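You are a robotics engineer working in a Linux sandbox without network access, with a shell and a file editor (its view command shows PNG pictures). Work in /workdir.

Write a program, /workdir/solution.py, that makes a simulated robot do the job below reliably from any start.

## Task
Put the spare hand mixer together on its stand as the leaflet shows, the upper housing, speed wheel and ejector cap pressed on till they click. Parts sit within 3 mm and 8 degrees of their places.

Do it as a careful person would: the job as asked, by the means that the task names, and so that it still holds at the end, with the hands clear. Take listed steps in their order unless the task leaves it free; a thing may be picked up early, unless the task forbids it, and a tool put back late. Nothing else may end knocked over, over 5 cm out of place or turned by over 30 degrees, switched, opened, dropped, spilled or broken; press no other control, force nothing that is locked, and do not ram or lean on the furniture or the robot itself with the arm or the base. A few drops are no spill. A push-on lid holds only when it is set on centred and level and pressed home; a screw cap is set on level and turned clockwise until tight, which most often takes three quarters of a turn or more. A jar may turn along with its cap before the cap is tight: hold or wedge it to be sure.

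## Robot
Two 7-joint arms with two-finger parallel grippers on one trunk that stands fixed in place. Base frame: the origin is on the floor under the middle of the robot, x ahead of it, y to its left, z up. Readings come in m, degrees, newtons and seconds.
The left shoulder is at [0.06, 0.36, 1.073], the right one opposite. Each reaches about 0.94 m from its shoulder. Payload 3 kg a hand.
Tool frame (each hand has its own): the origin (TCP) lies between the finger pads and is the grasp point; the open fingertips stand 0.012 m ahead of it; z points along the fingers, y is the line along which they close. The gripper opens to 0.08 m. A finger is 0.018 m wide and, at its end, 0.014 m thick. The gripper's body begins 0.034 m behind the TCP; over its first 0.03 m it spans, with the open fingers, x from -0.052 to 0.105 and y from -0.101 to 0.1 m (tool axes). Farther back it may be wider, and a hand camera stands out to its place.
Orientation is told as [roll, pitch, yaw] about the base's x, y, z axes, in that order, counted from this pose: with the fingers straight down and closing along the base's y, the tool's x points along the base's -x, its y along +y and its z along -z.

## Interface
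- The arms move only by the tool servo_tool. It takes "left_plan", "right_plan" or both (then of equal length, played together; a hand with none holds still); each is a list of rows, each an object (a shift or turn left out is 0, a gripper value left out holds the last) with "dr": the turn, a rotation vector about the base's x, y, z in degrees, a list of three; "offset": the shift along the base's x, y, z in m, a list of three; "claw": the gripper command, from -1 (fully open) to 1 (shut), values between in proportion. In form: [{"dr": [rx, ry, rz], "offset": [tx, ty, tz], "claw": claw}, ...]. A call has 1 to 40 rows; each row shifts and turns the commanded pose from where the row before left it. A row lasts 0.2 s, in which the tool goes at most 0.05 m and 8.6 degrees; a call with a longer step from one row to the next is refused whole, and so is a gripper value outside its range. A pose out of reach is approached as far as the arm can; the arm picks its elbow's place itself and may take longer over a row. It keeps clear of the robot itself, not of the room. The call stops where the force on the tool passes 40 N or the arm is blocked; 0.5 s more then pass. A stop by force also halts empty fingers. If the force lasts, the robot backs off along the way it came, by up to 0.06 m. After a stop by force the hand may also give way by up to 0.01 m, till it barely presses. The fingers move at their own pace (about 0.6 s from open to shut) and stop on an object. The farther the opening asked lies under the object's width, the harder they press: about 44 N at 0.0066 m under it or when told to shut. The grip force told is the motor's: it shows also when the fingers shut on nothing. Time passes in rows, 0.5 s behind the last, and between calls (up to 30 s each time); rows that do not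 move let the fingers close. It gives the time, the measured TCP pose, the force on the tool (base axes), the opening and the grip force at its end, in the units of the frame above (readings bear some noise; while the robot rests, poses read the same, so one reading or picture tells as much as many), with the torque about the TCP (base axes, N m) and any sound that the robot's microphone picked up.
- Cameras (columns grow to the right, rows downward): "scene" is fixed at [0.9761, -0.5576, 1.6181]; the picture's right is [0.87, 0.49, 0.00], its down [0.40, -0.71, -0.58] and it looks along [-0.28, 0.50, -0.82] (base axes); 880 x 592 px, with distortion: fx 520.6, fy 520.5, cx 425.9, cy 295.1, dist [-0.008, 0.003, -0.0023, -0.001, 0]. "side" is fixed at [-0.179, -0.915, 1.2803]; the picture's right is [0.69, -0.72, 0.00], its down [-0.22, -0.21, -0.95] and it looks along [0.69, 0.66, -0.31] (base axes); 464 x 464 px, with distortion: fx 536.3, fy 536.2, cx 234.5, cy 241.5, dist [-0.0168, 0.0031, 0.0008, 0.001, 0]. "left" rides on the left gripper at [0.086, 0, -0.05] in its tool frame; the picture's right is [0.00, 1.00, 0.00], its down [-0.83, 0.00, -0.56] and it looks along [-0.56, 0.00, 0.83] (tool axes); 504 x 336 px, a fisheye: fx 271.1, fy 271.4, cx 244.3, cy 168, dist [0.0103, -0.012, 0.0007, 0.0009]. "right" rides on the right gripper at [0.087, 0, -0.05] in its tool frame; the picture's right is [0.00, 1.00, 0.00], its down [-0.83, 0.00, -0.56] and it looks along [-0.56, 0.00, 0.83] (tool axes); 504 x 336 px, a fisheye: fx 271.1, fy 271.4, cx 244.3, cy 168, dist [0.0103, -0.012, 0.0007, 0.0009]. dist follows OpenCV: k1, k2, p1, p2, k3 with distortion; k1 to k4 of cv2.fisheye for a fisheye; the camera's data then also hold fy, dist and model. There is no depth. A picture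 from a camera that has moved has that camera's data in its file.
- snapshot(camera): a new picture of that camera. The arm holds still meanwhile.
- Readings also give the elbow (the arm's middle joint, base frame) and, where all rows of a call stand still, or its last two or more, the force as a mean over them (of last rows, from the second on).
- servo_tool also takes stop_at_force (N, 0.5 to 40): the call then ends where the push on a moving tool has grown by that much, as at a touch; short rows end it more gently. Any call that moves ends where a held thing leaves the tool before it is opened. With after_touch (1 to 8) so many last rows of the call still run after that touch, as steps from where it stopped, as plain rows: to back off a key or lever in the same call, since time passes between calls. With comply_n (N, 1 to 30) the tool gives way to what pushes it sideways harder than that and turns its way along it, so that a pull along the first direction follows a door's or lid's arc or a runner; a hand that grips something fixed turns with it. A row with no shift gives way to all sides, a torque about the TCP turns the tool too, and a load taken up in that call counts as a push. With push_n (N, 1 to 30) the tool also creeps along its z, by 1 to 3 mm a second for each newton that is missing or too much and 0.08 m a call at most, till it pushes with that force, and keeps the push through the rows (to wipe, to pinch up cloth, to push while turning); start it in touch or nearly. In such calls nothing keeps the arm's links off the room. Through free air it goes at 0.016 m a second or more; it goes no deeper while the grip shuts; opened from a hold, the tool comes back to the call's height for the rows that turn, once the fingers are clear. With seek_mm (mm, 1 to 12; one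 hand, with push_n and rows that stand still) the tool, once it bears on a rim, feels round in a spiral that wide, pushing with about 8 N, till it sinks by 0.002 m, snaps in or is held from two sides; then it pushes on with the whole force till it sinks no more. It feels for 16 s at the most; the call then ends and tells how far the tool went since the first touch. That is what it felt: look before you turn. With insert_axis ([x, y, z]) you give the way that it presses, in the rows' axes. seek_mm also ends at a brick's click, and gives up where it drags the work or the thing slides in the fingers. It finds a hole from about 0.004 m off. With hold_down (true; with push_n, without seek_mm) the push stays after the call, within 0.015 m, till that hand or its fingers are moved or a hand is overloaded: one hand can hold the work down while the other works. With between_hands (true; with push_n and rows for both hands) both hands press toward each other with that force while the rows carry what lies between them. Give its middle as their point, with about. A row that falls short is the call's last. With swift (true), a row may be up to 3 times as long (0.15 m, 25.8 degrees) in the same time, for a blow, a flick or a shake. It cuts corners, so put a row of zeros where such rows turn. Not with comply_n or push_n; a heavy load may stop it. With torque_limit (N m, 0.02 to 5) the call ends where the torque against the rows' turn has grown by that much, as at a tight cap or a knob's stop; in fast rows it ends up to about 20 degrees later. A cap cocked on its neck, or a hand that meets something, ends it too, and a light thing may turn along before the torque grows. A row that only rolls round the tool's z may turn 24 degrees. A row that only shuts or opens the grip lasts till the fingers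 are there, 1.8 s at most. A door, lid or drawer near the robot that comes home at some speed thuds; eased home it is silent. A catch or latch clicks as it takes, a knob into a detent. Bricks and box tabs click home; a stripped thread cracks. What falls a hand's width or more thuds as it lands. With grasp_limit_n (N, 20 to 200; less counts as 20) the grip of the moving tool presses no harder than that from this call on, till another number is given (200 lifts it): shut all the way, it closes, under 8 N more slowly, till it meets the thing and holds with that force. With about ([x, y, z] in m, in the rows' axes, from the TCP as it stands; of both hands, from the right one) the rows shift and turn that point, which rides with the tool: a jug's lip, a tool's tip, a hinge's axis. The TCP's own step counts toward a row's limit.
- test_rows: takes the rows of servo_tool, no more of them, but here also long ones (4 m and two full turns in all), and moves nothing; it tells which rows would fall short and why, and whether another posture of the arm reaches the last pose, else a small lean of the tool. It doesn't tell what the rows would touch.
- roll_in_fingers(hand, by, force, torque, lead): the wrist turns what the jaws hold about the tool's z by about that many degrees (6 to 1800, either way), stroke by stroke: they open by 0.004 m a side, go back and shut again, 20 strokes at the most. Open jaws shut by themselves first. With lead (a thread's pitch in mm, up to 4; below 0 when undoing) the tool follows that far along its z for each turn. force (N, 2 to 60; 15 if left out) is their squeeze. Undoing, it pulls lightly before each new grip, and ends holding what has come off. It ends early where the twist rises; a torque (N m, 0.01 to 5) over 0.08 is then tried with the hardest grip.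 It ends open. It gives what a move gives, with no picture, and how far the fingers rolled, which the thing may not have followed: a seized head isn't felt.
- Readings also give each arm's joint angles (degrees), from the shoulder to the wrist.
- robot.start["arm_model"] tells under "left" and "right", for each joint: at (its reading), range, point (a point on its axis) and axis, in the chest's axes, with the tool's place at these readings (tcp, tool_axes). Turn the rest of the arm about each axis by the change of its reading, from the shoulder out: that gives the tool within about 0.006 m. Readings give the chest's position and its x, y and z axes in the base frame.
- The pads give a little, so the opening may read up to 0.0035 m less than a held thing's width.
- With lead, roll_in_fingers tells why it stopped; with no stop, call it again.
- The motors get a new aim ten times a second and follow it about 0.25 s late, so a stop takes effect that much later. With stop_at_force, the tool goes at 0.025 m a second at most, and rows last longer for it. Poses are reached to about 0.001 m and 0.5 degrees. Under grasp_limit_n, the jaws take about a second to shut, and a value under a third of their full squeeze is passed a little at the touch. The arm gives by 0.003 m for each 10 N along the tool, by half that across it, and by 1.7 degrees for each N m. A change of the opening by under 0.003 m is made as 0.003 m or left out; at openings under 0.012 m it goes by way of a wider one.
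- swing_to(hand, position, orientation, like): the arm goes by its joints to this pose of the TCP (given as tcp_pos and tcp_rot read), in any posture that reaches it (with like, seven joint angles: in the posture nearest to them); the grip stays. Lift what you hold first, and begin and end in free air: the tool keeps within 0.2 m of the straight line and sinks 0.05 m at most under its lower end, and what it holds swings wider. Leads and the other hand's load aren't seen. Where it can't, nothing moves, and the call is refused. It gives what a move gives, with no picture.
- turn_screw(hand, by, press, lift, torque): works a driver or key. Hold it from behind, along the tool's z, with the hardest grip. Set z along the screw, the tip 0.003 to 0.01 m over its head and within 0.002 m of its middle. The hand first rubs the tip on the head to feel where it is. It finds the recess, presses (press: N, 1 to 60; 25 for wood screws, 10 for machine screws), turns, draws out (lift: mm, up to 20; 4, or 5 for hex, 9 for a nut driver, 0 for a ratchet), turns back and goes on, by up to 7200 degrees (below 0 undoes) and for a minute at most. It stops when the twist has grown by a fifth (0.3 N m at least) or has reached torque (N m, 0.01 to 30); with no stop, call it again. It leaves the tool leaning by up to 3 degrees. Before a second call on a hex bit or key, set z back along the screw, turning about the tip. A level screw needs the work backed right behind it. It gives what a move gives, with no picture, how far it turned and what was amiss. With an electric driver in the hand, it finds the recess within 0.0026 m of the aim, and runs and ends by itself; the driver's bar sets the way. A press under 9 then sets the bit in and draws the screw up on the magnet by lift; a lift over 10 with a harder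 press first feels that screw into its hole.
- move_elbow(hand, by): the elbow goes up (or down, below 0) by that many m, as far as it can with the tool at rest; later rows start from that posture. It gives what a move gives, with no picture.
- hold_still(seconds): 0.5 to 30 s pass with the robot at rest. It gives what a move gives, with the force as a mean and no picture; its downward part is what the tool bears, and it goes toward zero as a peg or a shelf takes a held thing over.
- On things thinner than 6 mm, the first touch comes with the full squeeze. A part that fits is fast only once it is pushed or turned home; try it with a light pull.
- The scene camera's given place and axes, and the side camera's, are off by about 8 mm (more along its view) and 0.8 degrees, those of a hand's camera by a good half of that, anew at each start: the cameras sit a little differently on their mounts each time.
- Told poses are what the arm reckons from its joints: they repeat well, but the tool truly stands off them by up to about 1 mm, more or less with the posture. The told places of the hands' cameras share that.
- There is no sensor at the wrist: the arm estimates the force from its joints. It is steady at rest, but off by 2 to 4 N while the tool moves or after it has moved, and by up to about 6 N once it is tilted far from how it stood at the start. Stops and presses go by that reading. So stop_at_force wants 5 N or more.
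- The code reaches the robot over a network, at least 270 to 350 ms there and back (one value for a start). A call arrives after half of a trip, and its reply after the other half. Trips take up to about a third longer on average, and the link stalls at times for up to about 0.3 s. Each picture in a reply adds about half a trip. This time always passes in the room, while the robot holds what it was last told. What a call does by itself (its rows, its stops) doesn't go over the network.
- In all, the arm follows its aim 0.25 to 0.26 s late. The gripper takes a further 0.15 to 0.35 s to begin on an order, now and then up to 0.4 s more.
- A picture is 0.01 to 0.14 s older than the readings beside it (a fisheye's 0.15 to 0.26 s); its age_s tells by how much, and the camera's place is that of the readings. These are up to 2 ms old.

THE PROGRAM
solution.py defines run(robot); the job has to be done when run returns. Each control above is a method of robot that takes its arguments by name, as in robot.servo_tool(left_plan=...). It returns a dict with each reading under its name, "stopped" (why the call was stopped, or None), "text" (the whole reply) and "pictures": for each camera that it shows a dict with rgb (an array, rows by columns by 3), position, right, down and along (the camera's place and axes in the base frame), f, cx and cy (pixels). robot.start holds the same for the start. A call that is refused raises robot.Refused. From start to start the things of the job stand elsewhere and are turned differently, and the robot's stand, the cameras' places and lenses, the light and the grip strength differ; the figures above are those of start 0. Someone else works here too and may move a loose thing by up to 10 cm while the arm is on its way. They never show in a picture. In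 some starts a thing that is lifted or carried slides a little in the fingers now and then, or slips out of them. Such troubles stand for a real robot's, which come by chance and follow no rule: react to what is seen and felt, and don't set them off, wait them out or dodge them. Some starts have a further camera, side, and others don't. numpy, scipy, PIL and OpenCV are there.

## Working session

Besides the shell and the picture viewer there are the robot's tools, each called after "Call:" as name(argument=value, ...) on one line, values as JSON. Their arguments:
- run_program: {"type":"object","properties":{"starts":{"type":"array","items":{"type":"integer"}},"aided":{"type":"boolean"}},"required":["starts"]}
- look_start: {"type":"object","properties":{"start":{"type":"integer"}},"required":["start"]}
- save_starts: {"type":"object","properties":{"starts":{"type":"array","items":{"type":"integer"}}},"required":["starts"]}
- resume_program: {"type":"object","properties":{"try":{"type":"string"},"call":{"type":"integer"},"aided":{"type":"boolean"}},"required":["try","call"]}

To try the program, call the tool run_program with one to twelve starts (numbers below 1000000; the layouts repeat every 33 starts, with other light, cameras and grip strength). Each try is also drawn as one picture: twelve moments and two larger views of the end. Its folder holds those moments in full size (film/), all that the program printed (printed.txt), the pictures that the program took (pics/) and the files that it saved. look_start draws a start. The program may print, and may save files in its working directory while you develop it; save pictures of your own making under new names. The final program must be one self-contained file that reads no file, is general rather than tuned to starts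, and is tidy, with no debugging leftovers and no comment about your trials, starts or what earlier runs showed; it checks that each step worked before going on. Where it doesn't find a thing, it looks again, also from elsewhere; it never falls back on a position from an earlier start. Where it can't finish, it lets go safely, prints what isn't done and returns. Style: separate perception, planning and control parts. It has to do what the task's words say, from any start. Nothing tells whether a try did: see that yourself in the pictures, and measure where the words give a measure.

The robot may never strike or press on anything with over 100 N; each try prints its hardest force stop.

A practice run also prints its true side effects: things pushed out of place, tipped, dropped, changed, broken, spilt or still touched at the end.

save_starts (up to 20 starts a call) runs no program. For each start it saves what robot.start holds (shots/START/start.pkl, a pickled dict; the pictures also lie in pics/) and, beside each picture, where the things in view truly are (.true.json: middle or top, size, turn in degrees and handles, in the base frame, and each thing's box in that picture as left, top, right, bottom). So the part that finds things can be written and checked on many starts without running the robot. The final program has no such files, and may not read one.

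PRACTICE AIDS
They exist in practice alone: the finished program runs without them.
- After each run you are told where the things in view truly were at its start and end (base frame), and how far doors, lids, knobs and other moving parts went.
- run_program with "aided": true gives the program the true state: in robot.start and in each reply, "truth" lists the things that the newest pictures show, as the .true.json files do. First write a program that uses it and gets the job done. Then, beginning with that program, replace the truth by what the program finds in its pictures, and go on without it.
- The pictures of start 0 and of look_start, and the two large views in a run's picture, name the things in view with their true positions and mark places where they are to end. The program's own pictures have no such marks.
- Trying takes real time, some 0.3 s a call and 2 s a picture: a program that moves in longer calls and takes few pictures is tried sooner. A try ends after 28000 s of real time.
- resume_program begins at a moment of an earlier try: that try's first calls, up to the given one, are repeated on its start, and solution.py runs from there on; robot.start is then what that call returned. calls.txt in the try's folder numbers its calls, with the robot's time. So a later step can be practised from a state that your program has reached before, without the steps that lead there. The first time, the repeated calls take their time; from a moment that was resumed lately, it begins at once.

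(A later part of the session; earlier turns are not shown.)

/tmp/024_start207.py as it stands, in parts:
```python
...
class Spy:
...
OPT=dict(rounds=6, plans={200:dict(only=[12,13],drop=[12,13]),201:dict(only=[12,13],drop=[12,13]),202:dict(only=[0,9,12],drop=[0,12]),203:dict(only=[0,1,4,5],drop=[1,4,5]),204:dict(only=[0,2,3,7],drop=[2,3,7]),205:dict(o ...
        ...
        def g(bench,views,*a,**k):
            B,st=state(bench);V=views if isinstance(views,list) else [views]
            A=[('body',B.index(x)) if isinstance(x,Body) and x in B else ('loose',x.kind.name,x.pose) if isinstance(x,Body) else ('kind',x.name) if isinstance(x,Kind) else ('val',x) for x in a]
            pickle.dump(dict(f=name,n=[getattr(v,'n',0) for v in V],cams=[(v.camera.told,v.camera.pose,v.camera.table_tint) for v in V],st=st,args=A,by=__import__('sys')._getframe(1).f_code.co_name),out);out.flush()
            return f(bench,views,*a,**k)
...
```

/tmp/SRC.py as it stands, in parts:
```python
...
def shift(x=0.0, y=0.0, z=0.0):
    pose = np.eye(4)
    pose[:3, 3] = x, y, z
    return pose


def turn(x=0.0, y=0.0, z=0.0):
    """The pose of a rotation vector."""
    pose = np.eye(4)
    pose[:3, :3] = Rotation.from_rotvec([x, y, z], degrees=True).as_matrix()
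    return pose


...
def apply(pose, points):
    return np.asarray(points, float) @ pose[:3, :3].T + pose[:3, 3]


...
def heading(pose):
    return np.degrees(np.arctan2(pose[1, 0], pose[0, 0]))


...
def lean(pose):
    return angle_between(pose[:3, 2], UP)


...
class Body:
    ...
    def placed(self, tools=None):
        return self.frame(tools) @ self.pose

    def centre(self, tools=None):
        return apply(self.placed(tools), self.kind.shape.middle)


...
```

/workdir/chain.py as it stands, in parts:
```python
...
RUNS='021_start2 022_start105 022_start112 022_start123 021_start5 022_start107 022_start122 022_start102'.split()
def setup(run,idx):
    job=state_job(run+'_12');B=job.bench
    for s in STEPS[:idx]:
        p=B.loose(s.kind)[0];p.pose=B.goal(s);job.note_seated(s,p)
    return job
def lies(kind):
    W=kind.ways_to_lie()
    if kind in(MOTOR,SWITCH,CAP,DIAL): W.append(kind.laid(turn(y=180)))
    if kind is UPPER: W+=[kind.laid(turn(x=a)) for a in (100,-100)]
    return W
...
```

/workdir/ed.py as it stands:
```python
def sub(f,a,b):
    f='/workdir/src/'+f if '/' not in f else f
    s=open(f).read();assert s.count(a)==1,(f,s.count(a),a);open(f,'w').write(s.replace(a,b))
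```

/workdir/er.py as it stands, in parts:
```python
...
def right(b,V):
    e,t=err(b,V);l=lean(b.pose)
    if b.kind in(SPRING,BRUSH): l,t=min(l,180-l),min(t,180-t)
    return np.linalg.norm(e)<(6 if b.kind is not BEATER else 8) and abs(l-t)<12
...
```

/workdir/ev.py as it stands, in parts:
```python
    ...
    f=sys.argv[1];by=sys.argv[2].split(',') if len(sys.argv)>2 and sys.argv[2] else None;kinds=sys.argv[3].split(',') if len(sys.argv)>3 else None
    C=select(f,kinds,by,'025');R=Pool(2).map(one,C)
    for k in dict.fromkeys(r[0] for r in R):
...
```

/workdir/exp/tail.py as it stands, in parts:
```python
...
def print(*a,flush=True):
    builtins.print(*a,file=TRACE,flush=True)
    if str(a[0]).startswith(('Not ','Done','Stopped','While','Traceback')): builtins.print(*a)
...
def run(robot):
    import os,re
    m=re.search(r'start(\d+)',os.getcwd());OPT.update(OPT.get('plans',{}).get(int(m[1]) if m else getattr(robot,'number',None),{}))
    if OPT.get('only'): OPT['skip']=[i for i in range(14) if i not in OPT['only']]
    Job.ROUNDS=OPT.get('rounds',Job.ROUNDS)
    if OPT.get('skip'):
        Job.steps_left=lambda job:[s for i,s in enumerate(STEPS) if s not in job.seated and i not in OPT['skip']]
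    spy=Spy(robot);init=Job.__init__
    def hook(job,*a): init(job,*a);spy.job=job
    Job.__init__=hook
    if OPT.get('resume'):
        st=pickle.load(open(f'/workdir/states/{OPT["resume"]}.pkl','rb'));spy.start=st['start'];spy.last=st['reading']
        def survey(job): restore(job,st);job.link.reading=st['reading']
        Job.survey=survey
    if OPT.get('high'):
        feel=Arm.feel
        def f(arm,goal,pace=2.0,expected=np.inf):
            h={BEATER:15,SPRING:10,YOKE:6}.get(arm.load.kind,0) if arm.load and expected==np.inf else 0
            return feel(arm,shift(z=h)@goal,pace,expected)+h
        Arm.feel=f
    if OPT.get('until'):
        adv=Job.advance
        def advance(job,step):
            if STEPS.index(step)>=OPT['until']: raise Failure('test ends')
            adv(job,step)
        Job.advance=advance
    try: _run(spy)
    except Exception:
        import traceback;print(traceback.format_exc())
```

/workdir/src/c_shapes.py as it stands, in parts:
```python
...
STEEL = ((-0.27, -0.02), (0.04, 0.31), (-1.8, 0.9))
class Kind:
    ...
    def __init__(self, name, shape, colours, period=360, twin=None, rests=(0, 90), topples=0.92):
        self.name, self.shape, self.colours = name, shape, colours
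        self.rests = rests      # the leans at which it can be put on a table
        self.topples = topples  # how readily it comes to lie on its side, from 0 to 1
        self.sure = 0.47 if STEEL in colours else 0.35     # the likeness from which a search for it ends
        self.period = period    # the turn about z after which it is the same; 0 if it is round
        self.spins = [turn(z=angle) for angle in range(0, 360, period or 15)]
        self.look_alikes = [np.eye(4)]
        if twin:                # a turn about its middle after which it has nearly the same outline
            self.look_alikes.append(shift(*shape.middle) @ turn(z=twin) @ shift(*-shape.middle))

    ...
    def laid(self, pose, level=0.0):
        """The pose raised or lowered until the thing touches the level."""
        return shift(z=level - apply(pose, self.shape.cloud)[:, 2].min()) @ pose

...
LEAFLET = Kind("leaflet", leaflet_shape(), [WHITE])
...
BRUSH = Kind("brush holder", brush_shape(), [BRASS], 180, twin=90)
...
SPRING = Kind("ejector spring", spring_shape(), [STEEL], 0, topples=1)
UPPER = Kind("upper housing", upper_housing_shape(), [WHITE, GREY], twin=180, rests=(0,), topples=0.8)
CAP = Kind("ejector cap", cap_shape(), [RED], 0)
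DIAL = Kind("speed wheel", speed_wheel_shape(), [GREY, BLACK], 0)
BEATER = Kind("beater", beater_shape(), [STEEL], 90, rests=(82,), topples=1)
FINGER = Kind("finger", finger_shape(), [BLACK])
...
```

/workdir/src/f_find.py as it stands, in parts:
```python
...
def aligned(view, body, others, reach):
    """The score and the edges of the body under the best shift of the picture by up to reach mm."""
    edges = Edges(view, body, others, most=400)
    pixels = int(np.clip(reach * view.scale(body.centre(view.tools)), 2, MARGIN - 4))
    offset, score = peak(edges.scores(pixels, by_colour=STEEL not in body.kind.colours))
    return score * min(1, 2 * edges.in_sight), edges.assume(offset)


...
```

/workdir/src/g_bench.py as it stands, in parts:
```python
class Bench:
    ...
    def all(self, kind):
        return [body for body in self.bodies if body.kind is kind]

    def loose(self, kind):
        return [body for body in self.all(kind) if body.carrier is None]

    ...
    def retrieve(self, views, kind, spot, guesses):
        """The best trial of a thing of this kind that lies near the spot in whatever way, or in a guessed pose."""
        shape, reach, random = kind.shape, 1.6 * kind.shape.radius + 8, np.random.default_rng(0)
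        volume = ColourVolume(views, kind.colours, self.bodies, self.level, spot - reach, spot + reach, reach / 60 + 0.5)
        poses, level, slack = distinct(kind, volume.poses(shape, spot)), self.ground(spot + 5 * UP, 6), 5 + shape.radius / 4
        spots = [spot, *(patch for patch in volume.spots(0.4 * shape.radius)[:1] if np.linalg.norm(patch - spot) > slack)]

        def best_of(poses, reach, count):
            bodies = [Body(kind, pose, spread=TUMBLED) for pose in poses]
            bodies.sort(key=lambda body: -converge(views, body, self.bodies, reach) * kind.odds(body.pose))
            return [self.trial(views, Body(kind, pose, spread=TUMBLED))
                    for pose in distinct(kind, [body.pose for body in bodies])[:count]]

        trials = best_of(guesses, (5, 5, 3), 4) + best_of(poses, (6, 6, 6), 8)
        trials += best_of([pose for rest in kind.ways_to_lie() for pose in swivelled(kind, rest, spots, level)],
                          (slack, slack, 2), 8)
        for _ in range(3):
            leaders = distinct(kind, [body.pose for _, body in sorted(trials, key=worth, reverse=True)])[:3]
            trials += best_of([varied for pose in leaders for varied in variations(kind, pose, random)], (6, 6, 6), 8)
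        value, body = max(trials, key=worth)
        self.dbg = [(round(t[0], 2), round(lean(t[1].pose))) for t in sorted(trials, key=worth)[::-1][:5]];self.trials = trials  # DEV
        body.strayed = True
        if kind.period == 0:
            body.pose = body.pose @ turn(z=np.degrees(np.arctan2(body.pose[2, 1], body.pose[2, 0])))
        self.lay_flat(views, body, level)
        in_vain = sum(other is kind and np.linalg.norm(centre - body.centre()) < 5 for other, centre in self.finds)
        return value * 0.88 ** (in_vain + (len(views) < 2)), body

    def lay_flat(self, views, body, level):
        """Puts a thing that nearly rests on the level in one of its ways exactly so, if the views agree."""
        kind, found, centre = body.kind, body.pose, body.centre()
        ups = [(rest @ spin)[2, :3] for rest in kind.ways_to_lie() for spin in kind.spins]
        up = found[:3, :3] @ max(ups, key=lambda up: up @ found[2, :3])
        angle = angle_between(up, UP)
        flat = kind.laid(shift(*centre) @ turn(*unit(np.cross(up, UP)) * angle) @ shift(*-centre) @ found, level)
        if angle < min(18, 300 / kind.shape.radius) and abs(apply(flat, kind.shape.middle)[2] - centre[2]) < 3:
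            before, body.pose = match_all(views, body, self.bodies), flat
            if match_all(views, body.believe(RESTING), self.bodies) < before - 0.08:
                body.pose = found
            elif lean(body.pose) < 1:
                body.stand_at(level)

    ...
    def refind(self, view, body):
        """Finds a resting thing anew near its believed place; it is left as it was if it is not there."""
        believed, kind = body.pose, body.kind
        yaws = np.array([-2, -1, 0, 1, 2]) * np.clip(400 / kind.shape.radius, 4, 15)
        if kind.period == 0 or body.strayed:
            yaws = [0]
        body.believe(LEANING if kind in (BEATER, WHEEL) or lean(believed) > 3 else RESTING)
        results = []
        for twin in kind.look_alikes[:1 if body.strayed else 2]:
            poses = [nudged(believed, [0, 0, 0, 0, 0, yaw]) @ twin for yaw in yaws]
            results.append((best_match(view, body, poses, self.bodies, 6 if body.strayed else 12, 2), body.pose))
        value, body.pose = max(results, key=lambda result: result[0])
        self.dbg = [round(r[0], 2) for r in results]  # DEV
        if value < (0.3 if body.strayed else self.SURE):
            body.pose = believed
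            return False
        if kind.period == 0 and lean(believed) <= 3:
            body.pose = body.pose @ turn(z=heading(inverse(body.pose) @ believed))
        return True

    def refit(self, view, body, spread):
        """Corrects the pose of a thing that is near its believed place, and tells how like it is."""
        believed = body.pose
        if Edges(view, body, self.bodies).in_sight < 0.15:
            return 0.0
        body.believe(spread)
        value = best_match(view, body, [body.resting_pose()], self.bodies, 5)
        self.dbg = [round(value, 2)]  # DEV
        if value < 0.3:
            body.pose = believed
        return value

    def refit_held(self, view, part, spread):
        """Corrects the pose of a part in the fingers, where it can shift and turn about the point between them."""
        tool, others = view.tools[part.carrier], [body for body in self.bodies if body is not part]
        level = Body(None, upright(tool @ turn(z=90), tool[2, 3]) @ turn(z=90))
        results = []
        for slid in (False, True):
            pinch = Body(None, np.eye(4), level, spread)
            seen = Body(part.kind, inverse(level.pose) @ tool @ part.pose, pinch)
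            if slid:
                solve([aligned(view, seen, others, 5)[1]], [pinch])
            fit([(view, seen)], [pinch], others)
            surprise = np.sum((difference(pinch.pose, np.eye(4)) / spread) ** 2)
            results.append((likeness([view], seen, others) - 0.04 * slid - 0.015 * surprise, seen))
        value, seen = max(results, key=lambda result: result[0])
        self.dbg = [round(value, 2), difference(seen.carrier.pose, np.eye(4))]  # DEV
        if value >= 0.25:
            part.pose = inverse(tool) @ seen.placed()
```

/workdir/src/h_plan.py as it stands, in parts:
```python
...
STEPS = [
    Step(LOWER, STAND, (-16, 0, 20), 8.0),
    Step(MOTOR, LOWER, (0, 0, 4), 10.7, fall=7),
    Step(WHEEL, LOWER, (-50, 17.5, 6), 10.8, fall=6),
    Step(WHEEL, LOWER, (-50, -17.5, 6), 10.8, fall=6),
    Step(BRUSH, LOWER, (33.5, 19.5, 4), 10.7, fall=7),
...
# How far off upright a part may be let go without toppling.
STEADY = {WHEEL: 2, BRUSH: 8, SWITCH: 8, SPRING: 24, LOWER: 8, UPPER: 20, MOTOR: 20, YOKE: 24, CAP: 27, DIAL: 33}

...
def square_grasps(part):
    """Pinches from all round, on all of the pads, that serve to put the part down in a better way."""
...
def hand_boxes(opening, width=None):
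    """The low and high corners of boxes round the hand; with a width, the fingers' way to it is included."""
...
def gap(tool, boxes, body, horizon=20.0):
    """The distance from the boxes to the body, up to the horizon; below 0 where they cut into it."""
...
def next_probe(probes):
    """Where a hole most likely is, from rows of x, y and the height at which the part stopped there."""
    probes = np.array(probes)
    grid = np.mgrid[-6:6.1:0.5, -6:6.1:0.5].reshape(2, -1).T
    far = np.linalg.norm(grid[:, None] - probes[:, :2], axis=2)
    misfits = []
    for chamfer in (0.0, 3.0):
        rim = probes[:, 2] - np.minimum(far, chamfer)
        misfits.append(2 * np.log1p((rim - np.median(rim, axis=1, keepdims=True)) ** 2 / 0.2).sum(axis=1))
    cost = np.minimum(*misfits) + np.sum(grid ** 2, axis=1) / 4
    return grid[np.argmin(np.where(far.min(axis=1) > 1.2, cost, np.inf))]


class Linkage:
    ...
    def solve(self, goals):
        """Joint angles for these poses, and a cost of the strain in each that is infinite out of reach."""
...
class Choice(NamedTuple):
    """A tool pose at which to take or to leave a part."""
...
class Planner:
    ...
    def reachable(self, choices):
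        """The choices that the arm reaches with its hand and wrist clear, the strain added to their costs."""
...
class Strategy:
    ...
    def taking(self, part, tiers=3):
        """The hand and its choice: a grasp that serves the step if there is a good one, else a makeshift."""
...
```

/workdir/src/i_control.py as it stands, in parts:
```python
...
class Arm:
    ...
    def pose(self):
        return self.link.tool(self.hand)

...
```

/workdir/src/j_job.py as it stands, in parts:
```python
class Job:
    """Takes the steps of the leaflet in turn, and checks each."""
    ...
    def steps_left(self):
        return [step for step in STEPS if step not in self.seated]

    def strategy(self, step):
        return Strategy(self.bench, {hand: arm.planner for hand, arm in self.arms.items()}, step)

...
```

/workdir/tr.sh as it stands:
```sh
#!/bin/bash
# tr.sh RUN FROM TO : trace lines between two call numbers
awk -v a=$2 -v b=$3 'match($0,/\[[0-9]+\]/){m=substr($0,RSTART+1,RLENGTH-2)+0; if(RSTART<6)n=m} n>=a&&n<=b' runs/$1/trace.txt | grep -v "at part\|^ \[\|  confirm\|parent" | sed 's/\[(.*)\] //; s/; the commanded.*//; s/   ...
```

```bash
cd /workdir; sed -n '/== ejector spring/,$p' runs/026_start352/trace.txt | head -1; ./tr.sh 026_start352 100 290 150 | grep -v "gripped\|==" | sed -n '/DROP ejector spring/,$p' | head -48
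```

```text
[105] == ejector spring 298.10
 TEST DROP ejector spring call 0 row 0 of 3
 [113] STOP (test) the held thing left the tool
Setback: the ejector spring has slipped out.
[120] traces [758.8 245.1] [[756.8 243.1 755. ]
[127] retrieve [756.8 243.1 755. ] 0.62 err[-1.1 0.3 2.1] yaw0 lean177/0
[127] plan left 57.76 (13, 3.46, 'move', 15.0) [ 0.1 -0.5 -0.8] [[-0.6 0. 0.8]
[130] pre [0.68] err[-1.6 4.5 2.1] yaw0 lean177/0 [-0.5 4.2 -0. 0.1 0.1 6.3]
[135] put down 41.21 0.78 [651.7 348.9 749.7] 100.00 [-0.6 -0.3 -0.7]
[137] in hand 0.65 [ 0.1 -0. 0.3 -0. -0.1 -0. ] err[0. 0. 5.4] yaw0 lean100/77
[138] touched 2.56
[147] traces [646. 345.1] [[644. 346.1 749. ]
[153] retrieve [644. 346.1 749. ] 0.54 err[-0.8 -0.4 3.8] yaw0 lean80/90
[153] plan left 31.71 (13, 3.46, 'move', 15.0) [-0.6 -0.4 -0.7] [[ 0.5 0. -0.8]
[155] pre [0.51] err[1.6 1.3 3.8] yaw0 lean80/90 [ 2.4 1.8 -0. -0. 0. -0.5]
[159] put down 6.71 1.03 [645.5 346. 740.8] 8.00 [-0.2 -0.4 -0.9]
[162] in hand 0.64 [-0. -0. -1.7 -0. 0. 0. ] err[1. 2. 1.8] yaw0 lean8/18
[165] touched 3.92
[174] traces [645.3 345.4] [[644. 346.4 755. ]
[180] retrieve [644. 346.4 755. ] 0.51 err[-0.9 0.2 2.8] yaw0 lean177/0
[180] plan left 56.32 (13, 1.94, 'move', 15.0) [-0.2 -0.7 -0.7] [[ 0.8 0. 0.6]
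[182] pre [0.56] err[-0.8 2. 2.8] yaw0 lean177/0 [ 0.2 1.8 -0. -0.1 0.3 1.8]
[188] put down 37.67 3.72 [648.9 351.7 752.6] 100.00 [-0.2 -0.4 -0.9]
[191] in hand 0.53 [-0.1 0.2 0.6 0. 0.6 -0.1] err[1.2 2.1 3. ] yaw0 lean99/77
[192] touched -1.25
[201] traces [645. 345.5] [[641. 340.5 749. ]
[207] retrieve [641. 340.5 749. ] 0.50 err[-0.1 0.1 0.4] yaw0 lean90/90
[207] plan left 35.26 (13, 4.945600000000001, 'move', 15.0) [-0.3 -0.6 -0.7] [[ 0.7 0. -0.7]
[209] pre [0.5] err[-0.3 0.2 0.4] yaw0 lean90/90 [ 0.2 -0. -0. -0. 0. 2.9]
[213] put down 8.99 1.81 [646.1 346.9 742.4] 16.00 [-0.3 -0.5 -0.9]
[216] in hand 0.57 [ 0. -0. -1.1 -0. -0. 0. ] err[ 0. -0.9 0.3] yaw0 lean16/16
[217] touched 0.74
[226] retrieve [645.4 345.3 749.6] 0.50 err[-0.5 0.2 3.2] yaw0 lean176/0
[226] plan left 54.50 (13, 3.46, 'move', 15.0) [-0.1 -0.5 -0.8] [[-0.6 0. 0.8]
[229] pre [0.65] err[-0.1 6.5 3.2] yaw0 lean176/0 [ 0.4 6.3 0. -0.2 -0. -4.7]
[234] put down 38.89 0.00 [651.7 348.9 748.9] 100.00 [-0.6 -0.3 -0.7]
[237] in hand 0.50 [-0.3 0. 1.5 -0. 0. -0. ] err[1.6 0.1 9.6] yaw0 lean100/77
[242] touched 5.74
[251] traces [646.5 345.1] [[644. 343.1 752. ]
[257] retrieve [644. 343.1 752. ] 0.54 err[ 0.9 -0.4 0.4] yaw0 lean90/90
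[257] plan left 38.74 (13, 4.945600000000001, 'move', 15.0) [ 0.4 0.2 -0.9] [[-0.9 0. -0.4]
[259] pre [0.56] err[2.2 0.8 0.4] yaw0 lean90/90 [ 1.3 1.1 -0. -0.1 0.1 -0.7]
[264] put down 12.62 4.70 [646.1 346.9 745.3] 16.00 [-0.4 -0.6 -0.7]
[266] in hand 0.67 [-0.3 -0. -0.2 0. 0.8 -0. ] err[ 0.2 0.5 -2.4] yaw0 lean17/163
[267] touched -1.39
[276] retrieve [645.6 346. 751.2] 0.42 err[-1.1 -0.3 3.2] yaw0 lean176/180
[282] traces [645.6 346. ] [[647. 350. 755.]
[288] retrieve [647. 350. 755.] 0.45 err[-0.7 0.1 3.1] yaw0 lean175/180
```

```bash
cd /workdir; export OMP_NUM_THREADS=1; python - <<'E'
from ed import sub
sub('c_shapes.py','0.47 if STEEL','0.42 if STEEL')
sub('c_shapes.py','[STEEL], 90, rests=(82,)','[STEEL], 90, twin=45, rests=(82,)')
sub('h_plan.py','UPPER: 20,','UPPER: 33,')
sub('h_plan.py','np.where(far.min(axis=1) > 1.2, cost, np.inf)','np.where(far.min(axis=1) > (1.2 if len(probes) < 4 else 0.7), cost, np.inf)')
sub('g_bench.py','''        if value < (0.3 if body.strayed else self.SURE):''','''        if value < 0.3:''')
sub('g_bench.py','''        body.strayed = True
''','''        body.strayed = True
        if kind in (SPRING, BRUSH) and lean(body.pose) > 90:    # these are the same upside down
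            body.pose = body.pose @ shift(*shape.middle) @ turn(x=180) @ shift(*-shape.middle)
''')
sub('g_bench.py','abs(apply(flat, kind.shape.middle)[2] - centre[2]) < 3:','abs(apply(flat, kind.shape.middle)[2] - centre[2]) < 5:')
sub('g_bench.py','''        for slid in (False, True):
''','''        for slide in (0, 5, 14):
''')
sub('g_bench.py','''            if slid:
                solve([aligned(view, seen, others, 5)[1]], [pinch])
''','''            if slide:
                solve([aligned(view, seen, others, slide)[1]], [pinch])
''')
sub('g_bench.py','- 0.04 * slid - 0.015 * surprise, seen))','- 0.008 * slide - min(0.015 * surprise, 0.08), seen))')
sub('./exp/tail.py','''    if OPT.get('until'):''','''    if OPT.get('drop'):
        OPT.setdefault('skip',[]);asm=Job.assemble;sv=Job.survey
        Job.steps_left=lambda job:[s for i,s in enumerate(STEPS) if s not in job.seated and i not in OPT['skip']]
        def assemble(job):
            while True:
                try: return asm(job)
                except Failure as f:
                    i=STEPS.index(job.steps_left()[0]);print('Not solved:',i,f)
                    if i in(0,9,12,13) or any(a.load for a in job.arms.values()): raise
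                    OPT['skip']+=[i]+[8]*(i==7);job.bench.missing.clear();Job.survey=lambda job:None
        Job.assemble=assemble
    if OPT.get('until'):''')
E
sed -i "s/C=select(f,kinds,by,'025')/C=select(f,kinds,by,os.environ.get('PAT','026'))/" ev.py; python ev.py refit_held | cut -c1-250; PAT=025 python ev.py refit_held "" "speed switch,ejector spring" | cut -c1-250; timeout 500 python chain.py 9 3
```

```text
beater          n 65 before [1.3 3.  2.2] after [1.3 2.6 2. ] mean [-0.1 -1.1  0.2] like 0.17/0.45 26_200:40[ -4.  -10.5   4.2] 26_200:61[-1.6 -2.6 -1.6] 26_200:147[-5.2 -8.6  3. ] 26_201:73[ 1.3 -2.   3.7]
lower housing   n 21 before [1.  1.8 0.7] after [1.  1.7 0.6] mean [ 0.  -0.1 -0.3] like 0.30/0.44 26_339:18[ 1.2 -3.3  0.6] 26_339:42[ 0.6 -3.5  0.4] 26_339:45[ 0.6 -3.2 -0.3]
motor           n 18 before [0.9 1.9 0.5] after [0.9 1.5 0.5] mean [ 0.1  0.8 -0.2] like 0.48/0.59
worm wheel      n 40 before [0.9 0.6 0.4] after [0.7 0.7 0.4] mean [ 0.1 -0.   0.1] like 0.49/0.65
brush holder    n 36 before [1.1 1.7 0.5] after [1.  1.4 0.4] mean [-0.1  0.5 -0.1] like 0.48/0.71
speed switch    n 18 before [1.  1.8 0.6] after [1.  1.7 0.8] mean [-0.2  1.3 -0.7] like 0.34/0.59
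ejector yoke    n 21 before [1.2 0.8 0.6] after [1.1 0.8 0.5] mean [-0.2  0.1  0. ] like 0.51/0.66
ejector spring  n 15 before [1.2 1.1 2.8] after [1.2 1.1 2.9] mean [ 0.4 -0.1  0.9] like 0.50/0.65 26_339:209[ 2.6 -2.2 -1.1] 26_352:137[-0.   0.6  4.5] 26_352:191[0.2 1.3 3.6] 26_352:237[1.6 0.8 8.9]
upper housing   n 28 before [1.1 1.3 1. ] after [0.9 0.9 1.4] mean [-0.3  0.4 -0.8] like 0.48/0.70
ejector cap     n 16 before [1.3 1.  0.4] after [1.4 1.  0.4] mean [-0.1  0.2 -0.1] like 0.62/0.76
speed wheel     n 19 before [1.1 1.3 0.4] after [1.2 1.3 0.4] mean [ 0.6  0.8 -0.1] like 0.21/0.79
speed switch    n 27 before [1.2 2.  1. ] after [1.2 1.8 0.8] mean [-0.2  1.2 -0.4] like 0.35/0.57 25_342:127[ 1.2  3.3 -0.9] 25_342:130[0.6 3.2 0.5]
ejector spring  n 43 before [2.9 1.3 1.1] after [2.8 1.3 1.3] mean [ 0.9 -0.5 -0.6] like 0.34/0.57 25_334:217[ 3.  -1.8 -0.5] 25_334:220[ 3.6 -1.8 -1.2] 25_337:180[ 4.9 -2.9 -1.2] 25_337:235[ 6.1 -0.2 -1.6]
upper housing lean100 w1 [ 848. -352.] => 1 r:move30 t20 >lean22 f0.0 0s r:seat2 t0
upper housing lean100 w1 [ 817. -399.] => 1 r:move30 t20 >lean22 f0.0 1s r:seat6 t-30
upper housing lean100 w1 [ 795. -391.] => None NOGRASP 2s
upper housing lean100 w2 [ 854. -311.] => None NOGRASP 1s
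upper housing lean100 w2 [ 831. -293.] => 1 r:free50 t-25 >lean33 f0.0 2s r:seat0 t0
upper housing lean100 w2 [ 782. -376.] => None NOGRASP 2s
```

```bash
cd /workdir; export OMP_NUM_THREADS=1; sed -i 's/for a in (100,-100)/for a in (113,-113)/' chain.py; tail -8 chain.py; timeout 550 python chain.py 9 12
```

```text
        for n in range(int(sys.argv[2])):
            job=setup(RUNS[rng.integers(8)],idx);B=job.bench;part=B.loose(k)[0];c0=part.centre();B.bodies.remove(part);T=KDTree(B.cloud()[:,:2])
            for _ in range(500):
                c=c0[:2]+((B.goal(step)[:2,3] if k is not BEATER else [690,40])-c0[:2])*rng.random()*(1.3 if k is BEATER else .7)+rng.normal(size=2)*50
                P=shift(*c,740)@turn(z=rng.random()*360)@rest;pts=apply(P,k.shape.cloud)
                if T.query(pts[:,:2])[0].min()>4 and pts[:,0].min()>560 and not any(b.kind.shape.spans(apply(inverse(b.placed()),pts[0])) for b in B.all(BOARD)+B.all(STAND)): break
            part.pose,part.height,part.strayed=P,None,True;B.bodies.append(part);log=[]
            r=chain(job,step,part,log);print(k.name,f'lean{lean(rest):.0f} w{w}',c.round(),'=>',r,' '.join(log),flush=True)
upper housing lean113 w1 [ 848. -352.] => 1 r:move32 t33 >lean22 f0.0 0s r:seat7 t-22
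upper housing lean113 w1 [ 817. -399.] => 1 r:move31 t33 >lean22 f0.0 1s r:seat6 t-30
upper housing lean113 w1 [ 795. -391.] => None NOGRASP 2s
upper housing lean113 w1 [ 854. -264.] => 1 r:move31 t33 >lean22 f0.0 1s r:seat6 t-30
upper housing lean113 w1 [ 814. -364.] => 1 r:move31 t33 >lean22 f0.0 1s r:seat2 t-8
upper housing lean113 w1 [ 810. -397.] => 1 r:move32 t-33 >lean22 f0.0 1s r:seat0 t-0
upper housing lean113 w1 [ 859. -358.] => 1 r:move31 t-33 >lean22 f0.0 1s r:seat0 t0
upper housing lean113 w1 [ 883. -358.] => 1 r:move31 t-33 >lean22 f0.0 1s r:seat0 t-0
upper housing lean113 w1 [ 806. -315.] => None NOGRASP 3s
upper housing lean113 w1 [ 908. -284.] => 1 r:move31 t33 >lean22 f0.0 1s r:seat6 t-30
upper housing lean113 w1 [ 866. -336.] => 1 r:move31 t33 >lean22 f0.0 1s r:seat6 t-30
upper housing lean113 w1 [ 830. -289.] => 1 r:move31 t33 >lean22 f0.0 1s r:seat0 t0
upper housing lean113 w2 [ 758. -354.] => None NOGRASP 3s
upper housing lean113 w2 [ 920. -279.] => 1 r:move33 t25 >lean33 f0.0 1s r:seat0 t0
upper housing lean113 w2 [ 860. -455.] => None NOGRASP 1s
upper housing lean113 w2 [ 818. -337.] => 1 r:move33 t-25 >lean33 f0.0 1s r:seat3 t-0
upper housing lean113 w2 [ 734. -358.] => 1 r:move31 t-33 >lean22 f0.0 1s r:seat1 t-8
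upper housing lean113 w2 [ 853. -382.] => None NOGRASP 1s
upper housing lean113 w2 [ 827. -383.] => None NOGRASP 1s
upper housing lean113 w2 [ 853. -333.] => 1 r:move35 t33 >lean22 f0.0 1s r:seat6 t-30
upper housing lean113 w2 [ 847. -382.] => 1 r:move36 t25 >lean33 f0.0 1s r:seat0 t-0
upper housing lean113 w2 [ 828. -372.] => 1 r:move33 t33 >lean22 f0.0 1s r:seat6 t-30
upper housing lean113 w2 [ 787. -461.] => None NOGRASP 2s
upper housing lean113 w2 [ 814. -301.] => None NOGRASP 2s
```

```bash
cd /workdir; export OMP_NUM_THREADS=1; cat > v8.py <<'E'
from chain import *
rng=np.random.default_rng(0);step=STEPS[9];k=UPPER
job=setup(RUNS[0],9);B=job.bench;part=B.loose(k)[0];B.bodies[:]=[b for b in B.bodies if b.kind not in(CAP,DIAL)];S=job.strategy(step);P=job.right.planner
print(B.all(LEAFLET)[0].pose[:3,3],heading(B.all(LEAFLET)[0].pose))
for c in ((700,-400),(780,-400),(850,-400),(820,-300)):
    out=[]
    for yaw in range(0,360,30):
        R=turn(z=yaw)@k.laid(turn(x=113));part.pose=shift(*(np.array(c)-apply(R,k.shape.middle)[:2]),740)@R;part.height=None
        if KDTree(np.concatenate([apply(b.placed(),b.kind.shape.cloud) for b in B.bodies if b is not part])).query(apply(part.pose,k.shape.cloud))[0].min()<3: out.append('  -  ');continue
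        h,ch=S.taking(part)
        if ch.cost<np.inf: out.append(f'{ch.grasp.use}{ch.cost:.0f}')
        else:
            n=len(P.reachable([Choice(0,part.pose@g.pose,g) for g in square_grasps(part) if (part.pose@g.pose)[2,2]<-.5 and gap(part.pose@g.pose,hand_boxes(g.width+8),part,1)>0]))
            out.append(f'NO({n})')
    print(c,*out)
E
python v8.py
```

```text
[ 933.8  -144.6   740.01] -90.52691807776866
(700, -400) move31 move31 move31 move33 move31 move31 move31 move31 move32 move34 move31 move31
(780, -400) move31 move31 free52 NO(0) move36 move31 move31 move31 move31 move32 move31 move31
(850, -400) move31 free50 NO(0) NO(0) NO(0) free44 move31 move31   -   move31 move31 move31
(820, -300)   -     -     -     -     -   move39 move34 move31   -     -     -     -  
```

```bash
cd /workdir && ls && wc -l src/*.py && cat mk && cat exp/tail.py && ls runs | tail -15
```

```text
__pycache__
cal.py
cap.py
chain.py
cs.py
dev.py
ed.py
er.py
ev.py
exp
kin.py
m9.pkl
mk
mkcases.py
mount15l.pkl
mount15r.pkl
mounts.pkl
old
oracle.py
p1.py
p2.py
pics
q1.py
r1.py
r2.py
replay.py
runs
s1.py
sb.sh
shots
solution.py
src
start0
states
t1.py
t2.py
t3.py
t4.py
t5.py
t6.py
t7.py
t8.py
t9.py
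tools_v.py
tr.sh
trace.txt
u1.py
u2.py
u3.py
u4.py
u5.py
u6.py
u7.py
u8.py
u9.py
v1.py
v2.py
v3.py
v4.py
v5.py
v6.py
v7.py
v8.py
view
xlib.py
    99 src/a_geometry.py
   165 src/b_mesh.py
   223 src/c_shapes.py
   191 src/d_view.py
   136 src/e_fit.py
   181 src/f_find.py
   202 src/g_bench.py
   500 src/h_plan.py
   197 src/i_control.py
   346 src/j_job.py
  2240 total
#!/bin/bash
cd /workdir; (cat src/*.py exp/tail.py exp/cases.py; echo "hook_cases(open('cases.pkl','wb'))"; echo "OPT=dict($1)") > solution.py; python -m py_compile solution.py


# ---- development only ----
import pickle,builtins
TRACE=open('trace.txt','w')
def print(*a,flush=True):
    builtins.print(*a,file=TRACE,flush=True)
    if str(a[0]).startswith(('Not ','Done','Stopped','While','Traceback')): builtins.print(*a)
np.set_printoptions(suppress=True,precision=1,linewidth=220,legacy='1.25')
KIND={'mixer stand':STAND,'drying board':BOARD,'lower mixer housing':LOWER,'upper mixer housing':UPPER,'mixer motor':MOTOR,'worm wheel':WHEEL,'brush holder':BRUSH,'speed switch':SWITCH,'ejector yoke':YOKE,'ejector spring':SPRING,'ejector cap':CAP,'speed wheel':DIAL,'spare beater':BEATER}
class Spy:
    now=None
    def __init__(s,robot):
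        s.robot=robot;s.start=robot.start;s.Refused=robot.Refused;s.n=0;s.truth={};s.last=robot.start;s.f=open('log.pkl','wb');s.note('start',{},robot.start);Spy.now=s
    def note(s,name,k,r):
        pickle.dump((name,k,dict(r)),s.f);s.f.flush()
        new={}
        for t in r.get('truth') or []: new.setdefault(t['name'],[]).append(t)
        s.truth.update(new)
        if 'left_tcp_pos' in r: s.last=r
        if name!='start':
            t=r['text']
            if r.get('stopped') and 'as was asked' not in r['stopped']: print(f'    [{s.n}] STOP',r['stopped'][:160])
            for l in t.split('\n'):
                if l.startswith('heard') or 'out of reach' in l or 'short' in l: print(f'    [{s.n}]',l[:160])
    job=None;plan=None
    def drop(s,k):
        if not OPT.get('drop') or not s.job: return
        if s.plan is None:
            s.rng=np.random.default_rng(int(abs(s.start['left_tcp_pos'][0])*1e5)+OPT.get('seed',0));s.calls={}
            s.plan={i:(0 if s.rng.random()<.2 else 1+(i>11)*int(s.rng.random()<.4)*4,s.rng.random()) for i in range(14) if (i in OPT['drop'] if isinstance(OPT['drop'],list) else s.rng.random()<OPT['drop'])}
        left=s.job.steps_left()
        for h,a in s.job.arms.items():
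            rows=k.get(h+'_plan')
            if rows and a.load and left and len(k)==1 and any(any(r.get('offset',[0])) for r in rows):
                i=STEPS.index(left[0]);c=s.calls[i]=s.calls.get(i,-1)+1
                if i in s.plan and c>=s.plan[i][0]:
                    moving=[j for j,r in enumerate(rows) if any(r.get('offset',[0]))];j=moving[int(s.plan.pop(i)[1]*len(moving))]
                    rows=[dict(r) for r in rows[:min(j+3,40)]];rows[j]['claw']=1-min(80,a.opening+7)/40;k[h+'_plan']=rows
                    print('    TEST DROP',a.load.kind.name,'call',c,'row',j,'of',len(moving));return True
    def __getattr__(s,name):
        def call(**k):
            fake=s.drop(k) if name=='servo_tool' else None
            r=getattr(s.robot,name)(**k);s.n+=1
            if fake: r=dict(r);r['stopped']='(test) the held thing left the tool'
            s.note(name,k,r);return r
        return call
def trace(*a):
    out=[];spy=Spy.now
    for x in a:
        if isinstance(x,Body):
            L=Link.__new__(Link);L.reading=spy.last;T=L.tools;c=x.centre(T);P=x.placed(T)
            ts=[t for n,l in spy.truth.items() if KIND.get(n) is x.kind for t in l]
            if ts:
                t=min(ts,key=lambda t:np.linalg.norm(1000*np.array(t['centre'])-c))
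                out.append(f"err{(c-1000*np.array(t['centre']))} yaw{wrap(heading(P)-t['yaw'],x.kind.period) if x.kind.period else 0:.0f} lean{lean(P):.0f}/{t.get('tilt')}")
            else: out.append(f'at{c} yaw{heading(P):.0f} lean{lean(P):.0f}')
        elif isinstance(x,(float,np.floating)): out.append(f'{x:.2f}')
        elif isinstance(x,list) and x and isinstance(x[0],(float,np.floating)): out.append(str([round(float(v),2) for v in x]))
        else: out.append(str(x))
    print(f'[{spy.n}]',*out,flush=True)
_run=run
def restore(job,st):
    K={k.name:k for k in globals().values() if isinstance(k,Kind)}
    B=[Body(K[n],p) for n,p,*_ in st['bodies']]
    for b,(n,p,c,h,*x) in zip(B,st['bodies']): b.carrier=B[c] if isinstance(c,int) else c;b.height=h;b.strayed=bool(x and x[0])
    job.bench.bodies[:]=B;job.bench.level=st['level'];job.seated={STEPS[j]:B[i] for j,i in (st['seated'].items() if 'seated' in st else enumerate(st['done']))}
    job.bench.missing=[Body(K[n],p) for n,p in st.get('missing',[])]
    for a,d in zip(job.arms.values(),st['arms']):
        a.camera.told,a.camera.pose,a.camera.table_tint=d['told'],d['pose'],d['tint'];a.load=None if d['load'] is None else B[d['load']];a.grasp=d['grasp'] and Grasp(*d['grasp'])
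def run(robot):
    import os,re
    m=re.search(r'start(\d+)',os.getcwd());OPT.update(OPT.get('plans',{}).get(int(m[1]) if m else getattr(robot,'number',None),{}))
    if OPT.get('only'): OPT['skip']=[i for i in range(14) if i not in OPT['only']]
    Job.ROUNDS=OPT.get('rounds',Job.ROUNDS)
    if OPT.get('skip'):
        Job.steps_left=lambda job:[s for i,s in enumerate(STEPS) if s not in job.seated and i not in OPT['skip']]
    spy=Spy(robot);init=Job.__init__
    def hook(job,*a): init(job,*a);spy.job=job
    Job.__init__=hook
    if OPT.get('resume'):
        st=pickle.load(open(f'/workdir/states/{OPT["resume"]}.pkl','rb'));spy.start=st['start'];spy.last=st['reading']
        def survey(job): restore(job,st);job.link.reading=st['reading']
        Job.survey=survey
    if OPT.get('high'):
        feel=Arm.feel
        def f(arm,goal,pace=2.0,expected=np.inf):
            h={BEATER:15,SPRING:10,YOKE:6}.get(arm.load.kind,0) if arm.load and expected==np.inf else 0
            return feel(arm,shift(z=h)@goal,pace,expected)+h
        Arm.feel=f
    if OPT.get('drop'):
        OPT.setdefault('skip',[]);asm=Job.assemble;sv=Job.survey
        Job.steps_left=lambda job:[s for i,s in enumerate(STEPS) if s not in job.seated and i not in OPT['skip']]
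        def assemble(job):
            while True:
                try: return asm(job)
                except Failure as f:
                    i=STEPS.index(job.steps_left()[0]);print('Not solved:',i,f)
                    if i in(0,9,12,13) or any(a.load for a in job.arms.values()): raise
                    OPT['skip']+=[i]+[8]*(i==7);job.bench.missing.clear();Job.survey=lambda job:None
        Job.assemble=assemble
    if OPT.get('until'):
        adv=Job.advance
        def advance(job,step):
            if STEPS.index(step)>=OPT['until']: raise Failure('test ends')
            adv(job,step)
        Job.advance=advance
    try: _run(spy)
    except Exception:
        import traceback;print(traceback.format_exc())
025_start345
025_start346
025_start347
026_start200
026_start201
026_start337
026_start339
026_start340
026_start344
026_start346
026_start348
026_start349
026_start350
026_start351
026_start352
```

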